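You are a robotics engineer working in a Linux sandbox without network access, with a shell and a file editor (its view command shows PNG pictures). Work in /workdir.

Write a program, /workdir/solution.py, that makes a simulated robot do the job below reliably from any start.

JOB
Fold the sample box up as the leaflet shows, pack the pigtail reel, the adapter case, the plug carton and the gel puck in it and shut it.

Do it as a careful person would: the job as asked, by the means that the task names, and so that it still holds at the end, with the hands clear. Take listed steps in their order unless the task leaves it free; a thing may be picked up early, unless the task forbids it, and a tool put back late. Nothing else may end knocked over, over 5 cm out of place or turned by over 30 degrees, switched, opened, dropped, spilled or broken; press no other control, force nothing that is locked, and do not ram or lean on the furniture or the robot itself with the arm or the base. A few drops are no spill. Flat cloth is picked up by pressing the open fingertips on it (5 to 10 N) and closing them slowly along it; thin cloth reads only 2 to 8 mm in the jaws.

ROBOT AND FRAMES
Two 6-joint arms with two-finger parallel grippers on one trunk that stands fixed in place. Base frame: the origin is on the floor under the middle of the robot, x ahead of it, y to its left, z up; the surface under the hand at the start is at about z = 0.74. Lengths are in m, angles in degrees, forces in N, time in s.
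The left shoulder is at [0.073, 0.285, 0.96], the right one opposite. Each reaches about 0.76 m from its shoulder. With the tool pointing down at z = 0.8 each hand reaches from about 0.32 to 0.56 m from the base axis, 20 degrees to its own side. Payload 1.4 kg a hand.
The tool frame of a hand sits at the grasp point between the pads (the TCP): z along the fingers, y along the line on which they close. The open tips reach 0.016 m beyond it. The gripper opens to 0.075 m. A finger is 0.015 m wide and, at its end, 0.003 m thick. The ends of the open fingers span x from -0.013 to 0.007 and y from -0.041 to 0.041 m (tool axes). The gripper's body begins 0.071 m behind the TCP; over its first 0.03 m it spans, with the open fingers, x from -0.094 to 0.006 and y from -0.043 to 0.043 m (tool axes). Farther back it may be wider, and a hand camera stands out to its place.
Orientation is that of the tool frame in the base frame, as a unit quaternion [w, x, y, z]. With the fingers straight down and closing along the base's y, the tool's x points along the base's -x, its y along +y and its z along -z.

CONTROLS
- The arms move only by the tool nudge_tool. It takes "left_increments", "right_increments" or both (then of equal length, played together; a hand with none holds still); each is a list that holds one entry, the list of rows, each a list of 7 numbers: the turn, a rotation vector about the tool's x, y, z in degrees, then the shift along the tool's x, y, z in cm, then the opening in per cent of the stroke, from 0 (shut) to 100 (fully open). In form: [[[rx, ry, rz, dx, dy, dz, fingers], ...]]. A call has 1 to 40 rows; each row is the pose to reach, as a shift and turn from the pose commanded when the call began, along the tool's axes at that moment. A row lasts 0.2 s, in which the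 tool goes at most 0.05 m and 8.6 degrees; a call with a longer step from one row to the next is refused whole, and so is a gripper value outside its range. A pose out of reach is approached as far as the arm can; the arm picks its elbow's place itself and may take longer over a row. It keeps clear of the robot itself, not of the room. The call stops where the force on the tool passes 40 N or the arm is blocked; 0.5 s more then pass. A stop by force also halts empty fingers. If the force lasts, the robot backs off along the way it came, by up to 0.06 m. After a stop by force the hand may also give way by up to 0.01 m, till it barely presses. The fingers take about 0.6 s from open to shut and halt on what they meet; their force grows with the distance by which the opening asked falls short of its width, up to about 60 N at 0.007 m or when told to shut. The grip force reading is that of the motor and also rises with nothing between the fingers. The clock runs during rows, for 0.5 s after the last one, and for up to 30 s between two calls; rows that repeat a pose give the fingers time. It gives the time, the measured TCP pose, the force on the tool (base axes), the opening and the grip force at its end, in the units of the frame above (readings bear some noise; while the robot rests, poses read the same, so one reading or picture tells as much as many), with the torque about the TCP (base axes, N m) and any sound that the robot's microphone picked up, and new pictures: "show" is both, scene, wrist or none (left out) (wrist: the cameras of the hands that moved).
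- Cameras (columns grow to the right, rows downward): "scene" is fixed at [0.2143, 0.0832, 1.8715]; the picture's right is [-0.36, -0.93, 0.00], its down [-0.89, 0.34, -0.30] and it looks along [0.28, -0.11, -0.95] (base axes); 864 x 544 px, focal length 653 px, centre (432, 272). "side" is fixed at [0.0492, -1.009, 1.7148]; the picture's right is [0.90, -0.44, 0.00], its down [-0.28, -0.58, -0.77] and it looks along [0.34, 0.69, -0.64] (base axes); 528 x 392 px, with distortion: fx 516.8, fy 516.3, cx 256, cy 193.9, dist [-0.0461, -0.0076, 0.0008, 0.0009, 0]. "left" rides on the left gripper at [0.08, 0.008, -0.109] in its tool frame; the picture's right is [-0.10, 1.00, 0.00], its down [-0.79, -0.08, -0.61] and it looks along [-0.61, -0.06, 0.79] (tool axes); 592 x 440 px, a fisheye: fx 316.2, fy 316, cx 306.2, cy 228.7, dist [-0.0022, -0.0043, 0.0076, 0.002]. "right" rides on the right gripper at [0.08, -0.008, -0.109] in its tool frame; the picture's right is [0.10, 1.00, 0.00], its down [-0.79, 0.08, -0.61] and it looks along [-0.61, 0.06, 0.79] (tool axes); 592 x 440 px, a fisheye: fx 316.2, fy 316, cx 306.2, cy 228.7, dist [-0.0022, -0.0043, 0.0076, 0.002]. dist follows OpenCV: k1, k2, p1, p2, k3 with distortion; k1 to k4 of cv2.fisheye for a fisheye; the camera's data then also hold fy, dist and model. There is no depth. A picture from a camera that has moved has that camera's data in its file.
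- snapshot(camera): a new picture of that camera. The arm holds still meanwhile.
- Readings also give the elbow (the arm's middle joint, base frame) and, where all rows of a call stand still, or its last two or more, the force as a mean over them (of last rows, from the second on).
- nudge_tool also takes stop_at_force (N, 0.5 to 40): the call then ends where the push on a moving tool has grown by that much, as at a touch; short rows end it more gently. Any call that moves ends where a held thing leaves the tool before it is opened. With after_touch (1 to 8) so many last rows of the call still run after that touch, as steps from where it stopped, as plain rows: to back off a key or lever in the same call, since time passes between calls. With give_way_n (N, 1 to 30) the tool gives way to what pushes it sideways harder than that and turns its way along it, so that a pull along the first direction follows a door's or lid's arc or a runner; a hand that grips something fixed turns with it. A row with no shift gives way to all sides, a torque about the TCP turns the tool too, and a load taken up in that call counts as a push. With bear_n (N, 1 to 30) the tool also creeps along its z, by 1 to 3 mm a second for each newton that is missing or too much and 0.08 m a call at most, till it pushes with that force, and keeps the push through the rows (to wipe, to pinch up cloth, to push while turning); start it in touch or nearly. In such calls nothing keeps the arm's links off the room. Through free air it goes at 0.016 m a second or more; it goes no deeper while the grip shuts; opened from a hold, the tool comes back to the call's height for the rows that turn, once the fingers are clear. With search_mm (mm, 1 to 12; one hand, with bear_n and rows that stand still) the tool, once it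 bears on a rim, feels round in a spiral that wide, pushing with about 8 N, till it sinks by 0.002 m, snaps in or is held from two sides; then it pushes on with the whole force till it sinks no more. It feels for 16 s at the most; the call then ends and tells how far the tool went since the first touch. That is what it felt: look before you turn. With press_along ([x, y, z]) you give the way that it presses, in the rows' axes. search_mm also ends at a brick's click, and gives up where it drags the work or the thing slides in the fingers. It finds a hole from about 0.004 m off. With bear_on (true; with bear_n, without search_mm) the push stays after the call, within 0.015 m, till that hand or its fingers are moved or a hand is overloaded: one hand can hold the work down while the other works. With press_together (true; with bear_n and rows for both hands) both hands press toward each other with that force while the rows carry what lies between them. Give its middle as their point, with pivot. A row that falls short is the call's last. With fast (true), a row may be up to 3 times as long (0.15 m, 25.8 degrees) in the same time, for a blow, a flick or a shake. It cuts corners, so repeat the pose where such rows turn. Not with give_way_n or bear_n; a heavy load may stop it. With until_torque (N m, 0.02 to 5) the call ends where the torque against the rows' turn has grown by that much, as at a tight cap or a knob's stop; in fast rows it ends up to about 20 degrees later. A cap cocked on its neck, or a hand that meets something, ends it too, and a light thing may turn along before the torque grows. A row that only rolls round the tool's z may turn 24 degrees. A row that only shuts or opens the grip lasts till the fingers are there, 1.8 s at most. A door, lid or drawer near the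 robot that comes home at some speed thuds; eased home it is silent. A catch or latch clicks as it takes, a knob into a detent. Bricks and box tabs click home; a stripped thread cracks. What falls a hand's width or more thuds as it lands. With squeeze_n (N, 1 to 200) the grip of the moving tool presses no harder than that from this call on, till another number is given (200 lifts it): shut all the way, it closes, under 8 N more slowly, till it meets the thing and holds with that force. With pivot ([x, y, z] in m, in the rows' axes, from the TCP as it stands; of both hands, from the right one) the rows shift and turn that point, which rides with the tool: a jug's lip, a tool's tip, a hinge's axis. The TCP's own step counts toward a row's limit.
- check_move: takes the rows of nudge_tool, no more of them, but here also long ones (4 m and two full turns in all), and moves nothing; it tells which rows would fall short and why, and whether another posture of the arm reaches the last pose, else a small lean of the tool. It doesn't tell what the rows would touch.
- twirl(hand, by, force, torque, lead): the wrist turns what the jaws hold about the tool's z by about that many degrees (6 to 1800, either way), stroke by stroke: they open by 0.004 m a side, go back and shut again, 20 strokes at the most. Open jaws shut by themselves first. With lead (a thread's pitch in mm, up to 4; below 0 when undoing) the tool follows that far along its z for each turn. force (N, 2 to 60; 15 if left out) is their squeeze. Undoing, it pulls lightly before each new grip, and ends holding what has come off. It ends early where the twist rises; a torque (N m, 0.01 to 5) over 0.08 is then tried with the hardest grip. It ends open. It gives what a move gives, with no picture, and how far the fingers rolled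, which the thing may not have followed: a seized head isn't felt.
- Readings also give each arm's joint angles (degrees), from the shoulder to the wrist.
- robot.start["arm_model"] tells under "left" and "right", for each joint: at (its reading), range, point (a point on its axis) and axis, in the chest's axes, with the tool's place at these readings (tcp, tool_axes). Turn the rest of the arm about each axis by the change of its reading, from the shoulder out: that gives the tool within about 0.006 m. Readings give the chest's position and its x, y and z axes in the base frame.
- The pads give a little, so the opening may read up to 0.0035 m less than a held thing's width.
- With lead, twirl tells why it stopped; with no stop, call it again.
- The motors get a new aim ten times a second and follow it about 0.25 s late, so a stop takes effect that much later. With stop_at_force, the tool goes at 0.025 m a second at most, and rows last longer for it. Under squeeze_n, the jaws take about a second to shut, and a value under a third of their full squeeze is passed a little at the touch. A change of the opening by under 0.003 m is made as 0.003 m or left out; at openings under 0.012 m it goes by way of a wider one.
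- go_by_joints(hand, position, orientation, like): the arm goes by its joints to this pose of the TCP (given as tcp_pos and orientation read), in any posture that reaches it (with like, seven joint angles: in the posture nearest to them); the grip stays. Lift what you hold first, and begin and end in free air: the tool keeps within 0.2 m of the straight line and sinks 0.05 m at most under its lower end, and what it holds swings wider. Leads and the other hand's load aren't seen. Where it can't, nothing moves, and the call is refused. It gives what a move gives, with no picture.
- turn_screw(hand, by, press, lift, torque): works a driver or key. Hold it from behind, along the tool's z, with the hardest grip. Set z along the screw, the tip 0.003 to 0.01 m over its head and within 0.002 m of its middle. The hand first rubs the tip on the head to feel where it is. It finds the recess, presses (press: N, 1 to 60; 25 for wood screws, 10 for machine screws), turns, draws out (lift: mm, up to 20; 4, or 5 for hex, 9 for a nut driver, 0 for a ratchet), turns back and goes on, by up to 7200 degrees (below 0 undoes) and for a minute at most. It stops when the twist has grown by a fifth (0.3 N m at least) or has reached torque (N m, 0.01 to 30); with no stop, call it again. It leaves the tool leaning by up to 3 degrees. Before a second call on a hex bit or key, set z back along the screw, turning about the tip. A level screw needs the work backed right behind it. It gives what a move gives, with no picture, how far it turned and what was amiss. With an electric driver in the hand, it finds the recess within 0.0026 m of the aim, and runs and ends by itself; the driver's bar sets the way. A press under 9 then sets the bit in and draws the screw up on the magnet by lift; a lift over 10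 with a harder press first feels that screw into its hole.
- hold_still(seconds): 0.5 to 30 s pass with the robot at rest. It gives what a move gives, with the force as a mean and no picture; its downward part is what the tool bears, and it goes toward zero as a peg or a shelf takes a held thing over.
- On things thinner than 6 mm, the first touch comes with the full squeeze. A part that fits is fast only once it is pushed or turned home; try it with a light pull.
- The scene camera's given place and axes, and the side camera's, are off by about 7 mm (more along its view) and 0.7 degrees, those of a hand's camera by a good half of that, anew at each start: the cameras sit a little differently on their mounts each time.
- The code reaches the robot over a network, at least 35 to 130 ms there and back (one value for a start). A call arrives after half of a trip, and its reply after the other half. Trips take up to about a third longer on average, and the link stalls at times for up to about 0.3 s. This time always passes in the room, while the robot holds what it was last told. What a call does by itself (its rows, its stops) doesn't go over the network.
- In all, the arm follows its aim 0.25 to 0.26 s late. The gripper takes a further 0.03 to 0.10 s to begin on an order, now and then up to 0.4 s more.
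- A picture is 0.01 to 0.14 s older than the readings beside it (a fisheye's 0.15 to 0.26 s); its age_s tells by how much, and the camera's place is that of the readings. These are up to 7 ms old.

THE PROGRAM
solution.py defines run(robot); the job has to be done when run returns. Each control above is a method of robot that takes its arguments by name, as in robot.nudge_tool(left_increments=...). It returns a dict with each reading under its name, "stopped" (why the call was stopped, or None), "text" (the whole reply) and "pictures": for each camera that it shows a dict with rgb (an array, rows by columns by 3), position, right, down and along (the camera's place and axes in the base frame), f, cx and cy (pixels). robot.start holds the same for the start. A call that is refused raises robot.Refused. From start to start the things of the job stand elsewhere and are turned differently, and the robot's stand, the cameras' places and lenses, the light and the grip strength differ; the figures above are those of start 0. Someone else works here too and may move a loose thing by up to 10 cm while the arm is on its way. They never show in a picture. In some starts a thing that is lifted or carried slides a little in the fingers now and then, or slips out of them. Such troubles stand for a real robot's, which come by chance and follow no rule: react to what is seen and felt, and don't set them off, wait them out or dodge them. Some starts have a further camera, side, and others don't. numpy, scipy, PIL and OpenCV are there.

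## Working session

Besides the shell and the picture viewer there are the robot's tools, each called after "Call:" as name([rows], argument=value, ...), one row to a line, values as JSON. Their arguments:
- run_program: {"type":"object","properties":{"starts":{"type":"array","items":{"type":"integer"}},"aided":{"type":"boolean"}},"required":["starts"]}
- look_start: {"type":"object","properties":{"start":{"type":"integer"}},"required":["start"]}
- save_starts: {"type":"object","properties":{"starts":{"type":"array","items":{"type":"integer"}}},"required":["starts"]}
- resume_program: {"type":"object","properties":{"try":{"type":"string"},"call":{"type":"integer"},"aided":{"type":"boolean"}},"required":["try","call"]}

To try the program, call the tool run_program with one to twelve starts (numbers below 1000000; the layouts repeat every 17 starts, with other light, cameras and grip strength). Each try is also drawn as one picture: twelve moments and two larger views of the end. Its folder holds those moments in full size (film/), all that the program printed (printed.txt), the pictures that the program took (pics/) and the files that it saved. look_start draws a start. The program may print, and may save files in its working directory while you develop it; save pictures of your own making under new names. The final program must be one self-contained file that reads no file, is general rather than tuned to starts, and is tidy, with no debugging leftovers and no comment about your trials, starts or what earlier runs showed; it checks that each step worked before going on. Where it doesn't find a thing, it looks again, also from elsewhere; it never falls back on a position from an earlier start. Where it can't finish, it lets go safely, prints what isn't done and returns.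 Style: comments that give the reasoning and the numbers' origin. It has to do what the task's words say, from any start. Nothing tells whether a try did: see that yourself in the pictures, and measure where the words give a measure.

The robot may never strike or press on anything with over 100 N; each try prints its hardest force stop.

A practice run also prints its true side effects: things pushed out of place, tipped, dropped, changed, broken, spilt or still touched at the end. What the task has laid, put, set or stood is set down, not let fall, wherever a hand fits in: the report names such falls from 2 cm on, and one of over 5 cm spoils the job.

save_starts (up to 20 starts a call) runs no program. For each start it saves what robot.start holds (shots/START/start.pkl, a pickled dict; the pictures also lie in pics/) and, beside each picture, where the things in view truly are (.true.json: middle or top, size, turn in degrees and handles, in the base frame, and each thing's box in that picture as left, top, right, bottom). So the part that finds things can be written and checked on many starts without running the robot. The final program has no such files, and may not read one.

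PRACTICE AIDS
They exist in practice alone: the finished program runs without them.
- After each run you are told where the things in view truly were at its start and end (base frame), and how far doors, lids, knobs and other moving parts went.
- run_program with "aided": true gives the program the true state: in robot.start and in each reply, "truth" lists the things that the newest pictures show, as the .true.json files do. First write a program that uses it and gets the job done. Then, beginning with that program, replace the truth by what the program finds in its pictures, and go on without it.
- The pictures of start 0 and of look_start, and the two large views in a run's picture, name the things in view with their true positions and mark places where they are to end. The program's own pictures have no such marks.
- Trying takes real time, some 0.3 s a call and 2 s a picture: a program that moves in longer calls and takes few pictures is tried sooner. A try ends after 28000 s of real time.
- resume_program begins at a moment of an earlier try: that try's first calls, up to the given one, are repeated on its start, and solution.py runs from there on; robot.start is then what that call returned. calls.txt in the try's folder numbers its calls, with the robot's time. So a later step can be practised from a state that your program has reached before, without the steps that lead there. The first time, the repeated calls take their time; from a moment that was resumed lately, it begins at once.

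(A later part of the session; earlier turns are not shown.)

```bash
cd /workdir; cat src/b_vision.py
```

```text
# ---------------------------------------------------------------- cameras

def camera_pose(pic):
    return pose(np.c_[pic["right"], pic["down"], pic["along"]], pic["position"])


def project(pic, P):
    """Pixels of points given in the camera's frame."""
    x, y, z = P[..., 0], P[..., 1], P[..., 2]
    if pic.get("model") == "fisheye":
        r = np.hypot(x, y) + 1e-12
        t = np.arctan2(r, z)
        scale = t * np.polyval([*pic["dist"][::-1], 1], t * t) / r
        a, b = x * scale, y * scale
    else:
        a, b = x / np.maximum(z, 1e-6), y / np.maximum(z, 1e-6)
        if "dist" in pic:
            k1, k2, p1, p2, k3 = pic["dist"]
            r2 = a * a + b * b
            scale = np.polyval([k3, k2, k1, 1], r2)
            a, b = (a * scale + 2 * p1 * a * b + p2 * (r2 + 2 * a * a),
                    b * scale + p1 * (r2 + 2 * b * b) + 2 * p2 * a * b)
    return np.stack([pic["f"] * a + pic["cx"], pic.get("fy", pic["f"]) * b + pic["cy"]], -1)


def sample(image, pixels):
    """Image values between pixels; the first pixel's middle is at (0.5, 0.5)."""
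    q = np.clip(pixels - 0.5, -9, 9999).astype(np.float32)
    return cv2.remap(image, q[..., 0], q[..., 1], cv2.INTER_LINEAR)


def colours(pic):
    """Log red/green, log blue/green and log brightness, each less the mat's.

    Measuring against the teal mat takes out every camera's own cast and exposure."""
    if "colours" not in pic:
        log = np.log(pic["rgb"].astype(np.float32) + 12)
        c = np.dstack([log[..., 0] - log[..., 1], log[..., 2] - log[..., 1], log.mean(2)])
        mat = np.array([-0.36, 0.01, 4.95], np.float32)
        for reach in (0.16, 0.07):
            near = (abs(c[..., 0] - mat[0]) < reach) & (abs(c[..., 1] - mat[1]) < 0.7 * reach)
            if near.sum() > 500:
                mat = np.median(c[near], 0)
        pic["colours"] = c - mat
    return pic["colours"]


def nudged(T, x):
    """A pose changed by three turns (degrees) and three shifts (mm) along its own axes."""
    return T @ pose(turn(x[:3]), x[3:6] / 1000)


def solve(residual, x, spread, scales, weight=1.0):
    """One robust Gauss-Newton step, with a prior of the given spread about zero."""
    r = residual(x)
    J = np.array([(residual(x + 0.01 * e) - r) / 0.01 for e in np.eye(len(x))]).T
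    prior, step = 1 / np.asarray(spread, float) ** 2, np.zeros(len(x))
    for scale in scales:
        w = weight / (1 + ((r + J @ step) / scale) ** 2) / max(1.0, scale) ** 2
        step = -np.linalg.solve(J.T @ (J * w[:, None]) + np.diag(prior), J.T @ (w * r) + prior * x)
    return x + step


def steepest(profile, s):
    """Where each row of values rises most, between the positions s."""
    g = np.maximum(np.diff(profile, axis=1), 0) ** 2
    return (g * (s[..., 1:] + s[..., :-1]) / 2).sum(1) / (g.sum(1) + 1e-9)


def fit_mount(pic, M, gap):
    """The hand camera's true pose in the tool frame, from its given pose M and the fingers' outline.

    The mounts are some 4 mm off, more than the card is thick. The outline (mm) runs up a finger's
    back, over its 2.75 mm end and down the flared side of its pad."""
    points, along = [], []
    for s in (-1, 1):
        corners = np.array([[6, 6.3, -4.7], [6, 2.75, 15.3], [6, 0, 15.3], [-5, 0, 15.3], [-22, 0, -4.7]])
        corners = (corners / 1000 + gap / 2 * Y) * [1, s, 1]
        stops = np.linspace(0.05, 0.85, 9), np.linspace(0.4, 0.6, 5), (0.3, 0.5, 0.7), np.linspace(0.15, 0.9, 7)
        for a, b, ts in zip(corners, corners[1:], stops):
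            points += [a + (b - a) * t for t in ts]
            along += [s * unit(b - a)] * len(ts)
    points, half = np.array(points), len(points) // 2
    uv = project(pic, apply(inv(M), points))
    t = project(pic, apply(inv(M), points + 0.001 * np.array(along))) - uv
    normal = np.c_[-t[:, 1], t[:, 0]] / np.linalg.norm(t, axis=1)[:, None]
    grey = cv2.GaussianBlur(pic["rgb"].astype(np.float32).sum(2), (0, 0), 0.7)
    log = np.log(grey + 30)
    shifts = np.mgrid[-24:25, -24:25].reshape(2, -1).T[:, None]
    score = np.clip(sample(log, uv + shifts + 2 * normal) - sample(log, uv + shifts - 2 * normal), -0.5, 0.5)
    uv[:half] += shifts[score[:, :half].sum(1).argmax()]
    uv[half:] += shifts[score[:, half:].sum(1).argmax()]
    s = np.arange(-3.5, 3.51, 0.5)
    profile = sample(grey, uv[:, None] + normal[:, None] * s[:, None])
    seen, clear = uv + normal * steepest(profile, s)[:, None], profile[:, -1] > 1.3 * profile[:, 0]

    def residual(x):
        return ((project(pic, apply(inv(nudged(M, x)), points)) - seen) * normal).sum(1)

    x = np.zeros(6)
    for scale in (20, 3, 1, 0.5, 0.4):
        x = solve(residual, x, [0.3] * 3 + [3] * 3, [scale], 4.0 * clear)
    return nudged(M, x), np.mean(clear & (abs(residual(x)) < 0.7))


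# ---------------------------------------------------------------- the box
# Box frame: on the table under the base's middle, x along the long side, y towards the lid.
# The panels' outlines (mm) were measured in pictures of the flat blank.

CARD = 0.003


def make_panels():
    """name: (parent, a point on its crease, the crease's axis, outline in the flat blank)."""
    def mirrored(outline):
        return [(-x, y) for x, y in outline][::-1]

    def whole(half):
        return half + mirrored(half)

    P = {"base": ("", (0, 0), (0, 0), whole([(91.5, -76.5), (91.5, 76.5)]))}
    P["front"] = ("base", (0, -76.5), (-1, 0), whole([(93, -121.7), (93, -76.5)]))
    P["top"] = ("front", (0, -121.7), (-1, 0), whole([(88.6, -128.4), (88.6, -121.7)]))
    P["inner"] = ("top", (0, -128.4), (-1, 0), whole(
        [(33, -171.2), (34.5, -174.1), (66.1, -174.1), (67.6, -171.2), (85.8, -171.2), (88.6, -128.4)]))
    P["back"] = ("base", (0, 76.5), (1, 0), whole([(91.4, 76.5), (91.4, 121.3)]))
    P["lid"] = ("back", (0, 121.3), (1, 0), whole([(87, 121.3), (87, 264.5)]))
    P["flap"] = ("lid", (0, 264.5), (1, 0), whole([(82.5, 264.5), (70.2, 301.3)]))
    for s, flip in ((1, list), (-1, mirrored)):
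        P["side", s] = ("base", (91.5 * s, 0), (0, -s), flip(
            [(91.5, -73.2), (136.5, -73.2), (136.5, 73.2), (91.5, 73.2)]))
        P["ear", s, -1] = (("side", s), (0, -73.2), (-1, 0), flip(
            [(94.9, -131.7), (124.6, -131.7), (134.6, -111.9), (134.6, -73.2), (94.9, -73.2)]))
        P["ear", s, 1] = (("side", s), (0, 73.2), (1, 0), flip(
            [(94.9, 73.2), (134.6, 73.2), (134.6, 105.5), (124.5, 125.7), (94.9, 125.7)]))
        P["wing", s] = ("lid", (87 * s, 0), (0, -s), flip(
            [(87, 127.2), (100, 132.8), (112, 146.4), (123.9, 168.4), (123.9, 243.5), (87, 258.2)]))
    slot = [(32.2, -72.1), (32.2, -67.5), (68.7, -67.5), (68.7, -72.1)]
    return ({name: (parent, np.array([*pivot, 1.5]) / 1000, np.array([*axis, 0.0]), np.array(outline) / 1000)
             for name, (parent, pivot, axis, outline) in P.items()},
            [np.array(slot) / 1000, np.array(mirrored(slot)) / 1000])


PANELS, SLOTS = make_panels()


def frames(angles):
    """Where each panel has gone from its place in the flat blank, at these crease angles."""
    F = {"": np.eye(4)}
    for name, (parent, pivot, axis, _) in PANELS.items():
        F[name] = F[parent] @ about(pivot, axis * angles.get(name, 0.0))
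    del F[""]
    return F


def inside(outline, p):
    a, b = outline[None], np.roll(outline, -1, 0)[None]
    x, y = p[:, None, 0], p[:, None, 1]
    crosses = (a[..., 1] > y) != (b[..., 1] > y)
    crosses &= x < a[..., 0] + (y - a[..., 1]) * (b[..., 0] - a[..., 0]) / (b[..., 1] - a[..., 1] + 1e-15)
    return crosses.sum(1) % 2 == 1


def rim_points(step=0.005):
    """Points round every panel and slot: the panel's number, the point and the way out of the card."""
    rows = []
    for k, outline in [(k, p[3]) for k, p in enumerate(PANELS.values())] + [(0, slot) for slot in SLOTS]:
        for a, b in zip(outline, np.roll(outline, -1, 0)):
            n, t = round(np.linalg.norm(b - a) / step), unit(b - a)
            rows += [(k, *(a + (b - a) * (i + 0.5) / n), CARD / 2, t[1], -t[0], 0) for i in range(n)]
    rows = np.array(rows)
    return rows[:, 0].astype(int), rows[:, 1:4], rows[:, 4:]


RIM = rim_points()


def placed(F, panel, P):
    M = np.array(list(F.values()))[panel]
    return np.einsum("nij,nj->ni", M[:, :3, :3], P) + M[:, :3, 3]


def first_hit(F, eye, rays):
    """The multiple of each ray at which it first meets the card (inf: never)."""
    nearest = np.full(len(rays), np.inf)
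    for name, T in F.items():
        o, d = apply(inv(T), eye), rays @ T[:3, :3]
        for face in (0, CARD):
            t = (face - o[2]) / np.where(abs(d[:, 2]) < 1e-9, 1e-9, d[:, 2])
            p = o[:2] + t[:, None] * d[:, :2]
            hit = (t > 0) & (t < nearest) & inside(PANELS[name][3], p)
            if name == "base":
                hit &= ~inside(SLOTS[0], p) & ~inside(SLOTS[1], p)
            nearest[hit] = t[hit]
    return nearest


def silhouette(pic, C, angles):
    """The rim points that a camera at C (box frame) sees against the mat, with pixels, normals and distances."""
    panel, P, out = RIM
    F, eye, Ci = frames(angles), C[:3, 3], inv(C)
    R = np.array(list(F.values()))[panel, :3, :3]
    out, up = np.einsum("nij,nj->ni", R, out), R[:, :, 2]
    along, view = np.cross(up, out), placed(F, panel, P) - eye
    distance = np.linalg.norm(view, axis=1)
    # Of a cut edge that faces the camera the far corner makes the outline, else the near one.
    corner = np.sign((up * view).sum(1)) * np.where((out * view).sum(1) < 0, 1, -1)
    P = P + np.outer(corner * CARD / 2, UP)
    points = placed(F, panel, P)
    beside = np.cross(view, along)
    beside *= (np.sign((beside * out).sum(1)) / (np.linalg.norm(beside, axis=1) + 1e-9))[:, None]
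    uv = project(pic, apply(Ci, points))
    t = project(pic, apply(Ci, points + 0.001 * along)) - uv
    normal = np.c_[t[:, 1], -t[:, 0]] / (np.linalg.norm(t, axis=1)[:, None] + 1e-9)
    normal *= np.sign(((project(pic, apply(Ci, points + 0.001 * beside)) - uv) * normal).sum(1))[:, None]
    size = np.array(pic["rgb"].shape[1::-1])
    k = np.flatnonzero((uv > 4).all(1) & (uv < size - 4).all(1) & (apply(Ci, points)[:, 2] > 0.01))
    past = points[k] + beside[k] * np.maximum(0.0022, 2.5 * distance[k] / pic["f"])[:, None]
    k = k[np.isinf(first_hit(F, eye, past - eye))]
    return panel[k], P[k], uv[k], normal[k], distance[k]


def card_edges(pic, uv, normal, reach):
    """How far along each normal brown card gives way to teal mat, and where it does so at all."""
    rgb = pic["rgb"].astype(np.float32)
    s = np.arange(-reach.max() - 4, reach.max() + 4.01, 0.5)
    line = sample(rgb, uv[:, None] + normal[:, None] * s[:, None])
    warm = line[..., 0] - line[..., 2]
    tone, i = warm / (line.sum(2) + 30), np.arange(8, len(s) - 8)
    card = np.max([tone[:, i - k] for k in (4, 6, 8)], 0) > 0.09
    mat = np.min([tone[:, i + k] for k in (3, 5, 7)], 0) < -0.05
    drop = tone[:, i - 3] - tone[:, i + 3] + tone[:, i - 1] - tone[:, i + 1]
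    far = abs(s[i]) / reach[:, None]
    score = np.where(card & mat & (far <= 1), drop * (1 - 0.5 * far**2), 0)
    window = i[score.argmax(1)][:, None] + np.arange(-6, 7)
    return steepest(-np.take_along_axis(warm, window, 1), s[window]), score.max(1) > 0.12


class Estimate:
    """A Kalman filter over all that the pictures tell, in degrees and mm.

    A joint stands some degrees off its reading: by a fixed offset, and by a play that changes
    as it moves. The scene camera's mount, the box's pose and its creases make up the rest."""

    FIXED = {"left": np.arange(0, 6), "right": np.arange(6, 12)}
    PLAY = {"left": np.arange(12, 18), "right": np.arange(18, 24)}
    SCENE, BOX = np.arange(24, 30), np.arange(30, 36)
    CREASE = {name: 35 + k for k, name in enumerate(PANELS) if k}
    PLAY_SPREAD = 0.4

    def __init__(self):
        self.x, self.origin = np.zeros(50), np.eye(4)
        self.P = np.diag(np.r_[[1.5, 1.5, 2, 2.5, 2, 2] * 2, [self.PLAY_SPREAD] * 12,
                               0.5, 0.5, 0.5, 5, 5, 10, [1] * 6, [0.1] * 14] ** 2)

    def offsets(self, hand, x=None):
        x = self.x if x is None else x
        return x[self.FIXED[hand]] + x[self.PLAY[hand]]

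    def box(self, x=None):
        return nudged(self.origin, (self.x if x is None else x)[self.BOX])

    def angles(self, x=None):
        return {name: (self.x if x is None else x)[k] for name, k in self.CREASE.items()}

    def camera(self, pic, x=None):
        if "hand" in pic:
            return tool_at(pic["hand"], pic["joints"] + self.offsets(pic["hand"], x)) @ pic["mount"]
        return nudged(camera_pose(pic), (self.x if x is None else x)[self.SCENE])

    def reset(self, k, value, spread):
        self.x[k], self.P[k], self.P[:, k] = value, 0, 0
        self.P[k, k] = np.square(spread)

    def expect(self, crease, angle, spread):
        self.reset(self.CREASE[crease], angle, spread)

    def put_box(self, T, mm, degrees, lying=True):
        self.origin = on_table(*T[:2, 3], yaw_of(T)) if lying else T
        self.reset(self.BOX, 0, [0.25, 0.25, degrees, mm, mm, 0.4] if lying else [degrees] * 3 + [mm] * 3)

    def box_touched(self, mm=2.0, degrees=1.0):
        self.P[self.BOX, self.BOX] += np.square([0, 0, degrees, mm, mm, 0])

    def arm_moved(self, hand, travel):
        """The play is taken to be a new one after the joints have turned by some 20 degrees."""
        k, keep = self.PLAY[hand], np.exp(-0.2 - travel / 20)
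        self.x[k] *= keep
        self.P[k] *= keep
        self.P[:, k] *= keep
        self.P[k, k] += (1 - keep**2) * self.PLAY_SPREAD**2

    def spread(self, crease):
        return np.sqrt(self.P[self.CREASE[crease], self.CREASE[crease]])

    def update(self, pic):
        """Fits the card's outline in a picture; gives the number of points that fit on each panel."""
        def view(x):
            return inv(self.box(x)) @ self.camera(pic, x)

        def pixels(x):
            return project(pic, apply(inv(view(x)), placed(frames(self.angles(x)), panel, P)))

        used = np.r_[np.r_[self.FIXED[pic["hand"]], self.PLAY[pic["hand"]]] if "hand" in pic else self.SCENE, 30:50]
        x, prior, fitted = self.x, np.linalg.inv(self.P), dict.fromkeys(PANELS, 0)
        for widest in (48, 32, 20, 12, 6, 3, 3):
            panel, P, uv, normal, distance = silhouette(pic, view(x), self.angles(x))
            if len(uv) < 10:
                return fitted
            J = np.zeros((len(uv), len(x)))
            for k in used:
                J[:, k] = ((pixels(x + 0.01 * (np.arange(len(x)) == k)) - uv) * normal).sum(1) / 0.01
            reach = np.clip(3 * np.sqrt((J @ self.P * J).sum(1)), 3, widest)
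            offset, found = card_edges(pic, uv, normal, reach)
            # Half a pixel and 0.3 mm of model error; neighbours share theirs, so six points count as one.
            noise, step = np.hypot(0.5, 0.0003 * pic["f"] / distance), np.zeros(len(x))
            for t in np.linspace(1, 0, 5):
                scale = np.maximum(noise, reach / 8 * 4**t)
                weight = found / (1 + ((offset - J @ step) / scale) ** 2) / scale**2 / 6
                information = J.T @ (J * weight[:, None]) + prior
                step = np.linalg.solve(information, J.T @ (weight * offset) + prior @ (self.x - x))
            x = x + step
        good = found & (abs(offset - J @ step) < 2 * noise)
        if good.sum() < max(15, 0.5 * found.sum()):
            return fitted
        self.x, self.P = x, np.linalg.inv(information)
        return dict(zip(PANELS, np.bincount(panel[good], minlength=len(PANELS))))


# ---------------------------------------------------------------- finding things on the table

CELL = 0.002
GRID = np.stack(np.meshgrid(np.arange(0.05, 0.9, CELL), np.arange(-0.66, 0.66, CELL), indexing="ij"), -1)


def from_above(pic, camera, height):
    """The picture's colours laid out on the level plane at this height over the table."""
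    P = apply(inv(camera), np.dstack([GRID, np.full(GRID.shape[:2], TABLE + height)]))
    uv = project(pic, P)
    uv[P[..., 2] < 0.3 * np.linalg.norm(P, axis=2)] = -9
    return sample(colours(pic), uv)


def find_blank(pic, camera):
    """The flat blank's rough pose from a picture that shows most of it, or None."""
    a, b, _ = np.moveaxis(from_above(pic, camera, CARD)[::2, ::2], -1, 0)
    card, mat = (a > 0.42) & (a < 0.75) & (b < -0.14) & (b > -0.5), (np.hypot(a, b) < 0.12) & (a != 0)
    evidence = np.pad(card.astype(np.float32) - mat, 80)
    best = (0.5, None)
    for yaw in range(-180, 180, 4):
        stamp = np.zeros((161, 161), np.float32)
        for *_, outline in PANELS.values():
            cv2.fillPoly(stamp, [np.int32((outline @ turn(yaw * UP)[:2, :2].T)[:, ::-1] / (2 * CELL) + 80.5)], 1)
        _, score, _, (j, i) = cv2.minMaxLoc(cv2.matchTemplate(evidence, stamp, cv2.TM_CCORR) / stamp.sum())
        if score > best[0]:
            best = (score, on_table(*GRID[2 * i, 2 * j], yaw))
    return best[1]


class Item:
    """A thing to pack: its size (no width: round), a test for its colour, the area that colour covers."""

    def __init__(self, name, length, width, height, colour, area):
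        self.name, self.length, self.width, self.height = name, length, width or length, height
        self.round, self.colour, self.area = not width, colour, area
        ring = ([(cos(a), sin(a)) for a in range(0, 360, 10)] if self.round else [(1, 1), (-1, 1), (-1, -1), (1, -1)])
        self.corners = np.array([(x * length / 2, y * self.width / 2, z) for x, y in ring for z in (0, height)])
        self.pose, self.packed = None, False


def make_items():
    """Sizes were measured in pictures; the colour tests take log red/green and log blue/green less the mat's."""
    return [Item("pigtail reel", 0.054, 0, 0.020, lambda a, b: (a > 0.2) & (a < 0.48) & (b < -0.42), 10e-4),
            Item("adapter case", 0.068, 0.046, 0.020, lambda a, b: (a < -0.12) & (b < -0.2), 15e-4),
            Item("plug carton", 0.080, 0.036, 0.019, lambda a, b: (a < 0.22) & (b > 0.25), 13e-4),
            Item("gel puck", 0.042, 0, 0.018, lambda a, b: (a > 0.76) & (b < -0.3), 9e-4)]


def item_outline(pic, item, P):
    """Points on the outline of an item at P in the camera's frame, their pixels and outward normals."""
    hull = cv2.convexHull(project(pic, apply(P, item.corners)).astype(np.float32), returnPoints=False)[:, 0]
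    points, along = [], []
    for a, b in zip(item.corners[hull], item.corners[np.roll(hull, -1)]):
        n = max(1, round(np.linalg.norm(b - a) / 0.005))
        points += [a + (b - a) * (i + 0.5) / n for i in range(n)]
        along += [unit(b - a)] * n
    points = np.array(points)
    uv = project(pic, apply(P, points))
    t = project(pic, apply(P, points + 0.001 * np.array(along))) - uv
    normal = np.c_[t[:, 1], -t[:, 0]] / (np.linalg.norm(t, axis=1)[:, None] + 1e-9)
    return points, uv, normal * np.sign(((uv - uv.mean(0)) * normal).sum(1))[:, None]


def fit_item(pic, camera, item, T):
    """Refines an item's pose from its outline against the mat; gives it with the share of outline that fits."""
    a, b, _ = np.moveaxis(cv2.GaussianBlur(colours(pic), (0, 0), 0.7), -1, 0)
    off_mat, Ci, x = np.hypot(a, b), inv(camera), np.zeros(6)
    # Seen from close by, its size tells the item's height better than the arm's joints do.
    tilt, height = (2, 8) if "hand" in pic else (0.3, 1)
    spread = [tilt, tilt, 0.01 if item.round else 25, 20, 20, height]
    pixels_per_mm = pic["f"] / np.linalg.norm(T[:3, 3] - camera[:3, 3]) / 1000
    for reach in np.maximum(np.array([14, 9, 5, 3, 2]) * pixels_per_mm, 2.5):
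        points, uv, normal = item_outline(pic, item, Ci @ nudged(T, x))
        s = np.arange(-reach - 3, reach + 3.01, 0.5)
        line, i = sample(off_mat, uv[:, None] + normal[:, None] * s[:, None]), np.arange(6, len(s) - 6)
        edge = (line[:, i - 4] > 0.2) & (line[:, i + 6] < 0.11) & (line[:, i + 6] > 0)
        fall = np.minimum(line[:, i - 2], 0.32) - line[:, i + 2]
        score = np.where(edge, fall * (1 - 0.5 * (s[i] / reach) ** 2), 0)
        window, found = i[score.argmax(1)][:, None] + np.arange(-6, 4), score.max(1) > 0.04
        seen = uv + normal * steepest(-np.take_along_axis(line, window, 1), s[window])[:, None]

        def residual(x):
            return ((project(pic, apply(Ci @ nudged(T, x), points)) - seen) * normal).sum(1)

        x = solve(residual, x, spread, np.geomspace(reach / 2, max(0.8, reach / 6), 3), found)
    return nudged(T, x), np.mean(found & (abs(residual(x)) < max(2.0, 1.5 * pixels_per_mm)))


def find_item(pic, camera, item):
    """Looks for an item lying on the mat anywhere in the picture; its pose or None."""
    a, b, _ = np.moveaxis(from_above(pic, camera, item.height), -1, 0)
    patches = cv2.morphologyEx(np.uint8(item.colour(a, b)), cv2.MORPH_CLOSE, np.ones((7, 7), np.uint8))
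    count, labels, stats, _ = cv2.connectedComponentsWithStats(patches)
    best = (0.45, None)
    for k in range(1, count):
        if not 0.2 < stats[k, cv2.CC_STAT_AREA] * CELL**2 / item.area < 3.5:
            continue
        cells = GRID[labels == k]
        long = np.linalg.eigh(np.cov(cells.T))[1][:, 1]
        for extra in (0,) if item.round else (0, 60, -60):
            guess = on_table(*cells.mean(0), np.degrees(np.arctan2(long[1], long[0])) + extra)
            T, share = fit_item(pic, camera, item, guess)
            if share > best[0]:
                best = (share, T)
    return best[1]
```

```bash
cd /workdir; cat src/c_robot.py
```

```text
# ---------------------------------------------------------------- moving the soft arms

class Trouble(Exception):
    """A step has not worked."""


# A leg of a move: where the tool is truly to go, the jaws' gap, the force that the point `at` is to
# push with there, the length of a row, the number of rows to stay on for, and the torque to turn with.
Leg = namedtuple("Leg", "pose gap push step wait at twist", defaults=(None, ZERO, 0.02, 0, TIP, ZERO))

STIFFNESS = np.array([80, 80, 80, 10, 10, 10.0])  # N m per radian, from how far the joints yield to a push
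LAG = np.array([[-0.35, -1.35, -1.0, -0.9, -0.8, -0.6], [0.35, 1.0, 0.7, 0.8, 0.6, 0.6]])  # by friction, each way
SLACK = 0.125  # an arm 0.15 m from its command counts as blocked


def read_pose(reply, hand):
    return pose(Rotation.from_quat(np.roll(reply[hand + "_orientation"], -1)).as_matrix(), reply[hand + "_tcp_pos"])


def steps_between(A, B, length, degrees):
    D = inv(A) @ B
    return int(np.ceil(max(np.linalg.norm(D[:3, 3]) / length, np.linalg.norm(turn_of(D)) / degrees, 1e-3)))


class Arm:
    """Turns true poses and forces into rows that allow for the joints' offsets, friction and give."""

    def __init__(self, hand, start, estimate):
        self.hand, self.estimate = hand, estimate
        self.command = self.reading = read_pose(start, hand)
        self.gap = self.gap_read = start[hand + "_finger_gap"]
        self.push, self.lead, self.lag = np.zeros(6), np.zeros(6), LAG
        self.aim = self.read_joints()
        pic = start["pictures"][hand]
        self.given_mount = inv(self.reading) @ camera_pose(pic)
        self.mount, self.mount_fit = fit_mount(pic, self.given_mount, self.gap)

    def read_joints(self):
        return joints(self.hand, self.reading)[0]

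    def true_joints(self):
        return self.read_joints() + self.estimate.offsets(self.hand)

    def pose(self):
        return tool_at(self.hand, self.true_joints())

    def aimed_pose(self):
        return tool_at(self.hand, self.aim + self.estimate.offsets(self.hand))

    def trim(self):
        """At rest in free air: learns from its miss how far each joint trails its command that way."""
        miss = self.aim - self.read_joints()
        self.lag = np.clip(self.lag + 0.7 * miss * (self.lead == self.lag), LAG - 0.8, LAG + 0.8)
        self.aim, self.lead = self.read_joints(), self.lead + miss

    def row(self, q, gap, push, at):
        """The pose to command so that the joints truly come to q."""
        before, self.aim = self.aim, q - self.estimate.offsets(self.hand)
        self.lead = np.clip(self.lead + 8 * (self.aim - before), *self.lag)
        give, plain = np.degrees(torques(self.hand, q, at, push) / STIFFNESS), tool_at(self.hand, self.aim)
        for share in np.arange(1, 0, -0.05):
            T = tool_at(self.hand, np.clip(self.aim + self.lead + share * give, LOW + 2, HIGH - 2))
            if np.linalg.norm(T[:3, 3] - plain[:3, 3]) < SLACK:
                break
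        self.gap, self.push = self.gap if gap is None else gap, push
        return T, self.gap

    def rows(self, legs):
        """Straight lines to legs that name a pose; a sweep of the joints to those that name six angles."""
        rows = []
        for leg in legs:
            q0, A, push = self.aim + self.estimate.offsets(self.hand), self.aimed_pose(), self.push
            more = np.r_[leg.push, leg.twist] - push
            if leg.pose.ndim == 1:
                n = max(steps_between(A, tool_at(self.hand, leg.pose), leg.step, 7), int(abs(leg.pose - q0).max() / 7))
                path = [q0 + (leg.pose - q0) * (i + 1) / n for i in range(n)]
            else:
                n = max(steps_between(A, leg.pose, leg.step, 6), int(np.linalg.norm(more) / 4))
                path, margins = zip(*(joints(self.hand, between(A, leg.pose, (i + 1) / n)) for i in range(n)))
                if min(margins) < -4:
                    raise Trouble(f"a pose is out of the {self.hand} hand's reach")
            rows += [self.row(q, leg.gap, push + more * (i + 1) / n, leg.at) for i, q in enumerate(path)]
            rows += rows[-1:] * leg.wait
        return rows

    def increments(self, rows):
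        """Rows as nudge_tool takes them, from the pose now commanded."""
        steps = [(inv(self.command) @ T, min(100, 100 * gap / STROKE)) for T, gap in rows]
        self.command = rows[-1][0]
        return [[np.r_[turn_of(D), 100 * D[:3, 3], opening].tolist() for D, opening in steps]]


def split(start, rows):
    """Cuts rows that are longer than nudge_tool allows."""
    result = []
    for T, gap in rows:
        parts = steps_between(start, T, 0.049, 8.5)
        result += [(between(start, T, (j + 1) / parts), gap) for j in range(parts)]
        start = T
    return result


class Rig:
    """The robot with what is known of it and of the box."""

    def __init__(self, robot):
        self.robot, self.estimate = robot, Estimate()
        self.arms = {hand: Arm(hand, robot.start, self.estimate) for hand in HANDS}
        self.reply, self.items, self.rests, self.clicks = robot.start, make_items(), {}, 0

    def call(self, control, **arguments):
        reply = getattr(self.robot, control)(**arguments)
        if "time" in reply:
            self.reply = reply
            self.clicks += sum(line.count("click") for line in reply["text"].splitlines() if line.startswith("heard"))
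            for hand, arm in self.arms.items():
                before = arm.read_joints()
                arm.reading, arm.gap_read = read_pose(reply, hand), reply[hand + "_finger_gap"]
                travel = np.linalg.norm(arm.read_joints() - before)
                if travel > 0.3:
                    self.estimate.arm_moved(hand, travel)
        return reply

    def move(self, legs, sliding=False, **options):
        """Plays each hand's legs together; raises Trouble where the robot stops them.

        The robot also stops where card slides out from between the fingers; with `sliding` the move
        then goes on. A stop takes the push off both hands, so the other one is told its pose again."""
        try:
            rows = {hand: self.arms[hand].rows(legs[hand]) for hand in legs}
            while any(rows.values()):
                rows = {hand: split(self.arms[hand].command, rows[hand]) for hand in rows}
                count = max(map(len, rows.values()))
                rows = {hand: rest + rest[-1:] * (count - len(rest)) for hand, rest in rows.items()}
                arguments = {hand + "_increments": self.arms[hand].increments(rows[hand][:40]) for hand in rows}
                reply, done = self.call("nudge_tool", show="none", **arguments, **options), 40
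                if reply["stopped"] or "out of reach" in reply["text"]:
                    for hand, arm in self.arms.items():
                        rows.setdefault(hand, [(arm.command, arm.gap)] * count)
                        arm.command = arm.reading
                    if not (sliding and "left the tool" in str(reply["stopped"])):
                        raise Trouble(reply["stopped"] or "an arm fell short of its pose")
                    done = min(int(re.search(r"row (\d+)", reply["stopped"])[1]), count - 1)
                rows = {hand: rest[done:] for hand, rest in rows.items()}
        except Trouble:
            for arm in self.arms.values():
                arm.aim, arm.push, arm.lead = arm.read_joints(), np.zeros(6), np.zeros(6)
            raise

    def go(self, hand, *legs, **options):
        self.move({hand: legs}, **options)

    def picture(self, camera, settle=True):
        """A fisheye's picture is up to 0.26 s old, so the arm first comes to rest."""
        if settle and camera in HANDS:
            self.call("hold_still", seconds=0.5)
        pic = dict(self.call("snapshot", camera=camera)["pictures"][camera])
        if camera in HANDS:
            arm = self.arms[camera]
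            pic.update(hand=camera, mount=arm.mount, joints=joints(camera, camera_pose(pic) @ inv(arm.given_mount))[0])
        return pic

    def look(self, camera):
        return self.estimate.update(self.picture(camera))

    def place_of(self, panel="base", angles=()):
        """The motion that takes a panel from the flat blank to the table, with these creases changed."""
        return self.estimate.box() @ frames({**self.estimate.angles(), **dict(angles)})[panel]


# Corners of the gripper's body, of its wider rail, of the wrist and of the camera.
HULL = np.array([(x, s * y, z) for s in (-1, 1) for x, y, z in (
    (-0.094, 0.043, -0.071), (0.006, 0.043, -0.071), (-0.094, 0.055, -0.1), (0.006, 0.055, -0.1),
    (-0.085, 0.04, -0.2), (0.0, 0.04, -0.2), (0.1, 0.02, -0.1))])


def ease(hand, poses):
    """The least room along these poses, in degrees to a joint's limit or in mm round the hand's body.

    Besides the table there is the robot's own beam, which reaches to x = 0.16 and up to z = 0.855."""
    def room(T):
        x, _, z = apply(T, HULL).T
        return min(joints(hand, T)[1] - 2, 1000 * min(z.min() - TABLE - 0.006, np.maximum(x - 0.17, z - 0.865).min()))

    return min(map(room, poses))


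def easiest(hand, options, poses_of, cost=lambda option: 0):
    """The option whose poses leave 12 degrees of room, or come nearest to that, at the least cost."""
    score, best = max(((min(12, ease(hand, poses_of(o))) - cost(o), k) for k, o in enumerate(options)))
    if ease(hand, poses_of(options[best])) < 0:
        raise Trouble(f"the {hand} hand can't reach")
    return options[best]


def travel(rig, hand, T, gap=None, height=0.09):
    """Goes up to a height over the table, sweeps across by the joints and comes down to T."""
    def raised(T):
        return shift(max(0, TABLE + height - apply(T, TIP)[2]) * UP) @ T

    up = Leg(raised(rig.arms[hand].aimed_pose()), step=0.035)
    rig.go(hand, up, Leg(joints(hand, raised(T))[0], gap, step=0.04), Leg(T, step=0.025))


def park(rig, hand, height=0.09):
    """Beside the work and out of the scene camera's view of it."""
    travel(rig, hand, tool([0.26, 0, -1], -X, [0.33, 0.33 * SIDE[hand], TABLE + 0.17]), STROKE, height)


def home_in(rig, hand, target, within=0.002):
    """Looks and corrects in free air until the fingertips stand at target(), which follows the estimate."""
    arm = rig.arms[hand]
    for _ in range(3):
        rig.look(hand)
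        miss = np.linalg.norm(apply(arm.pose(), TIP) - apply(target(), TIP))
        if miss < within:
            return
        arm.trim()
        rig.go(hand, Leg(target()))
```

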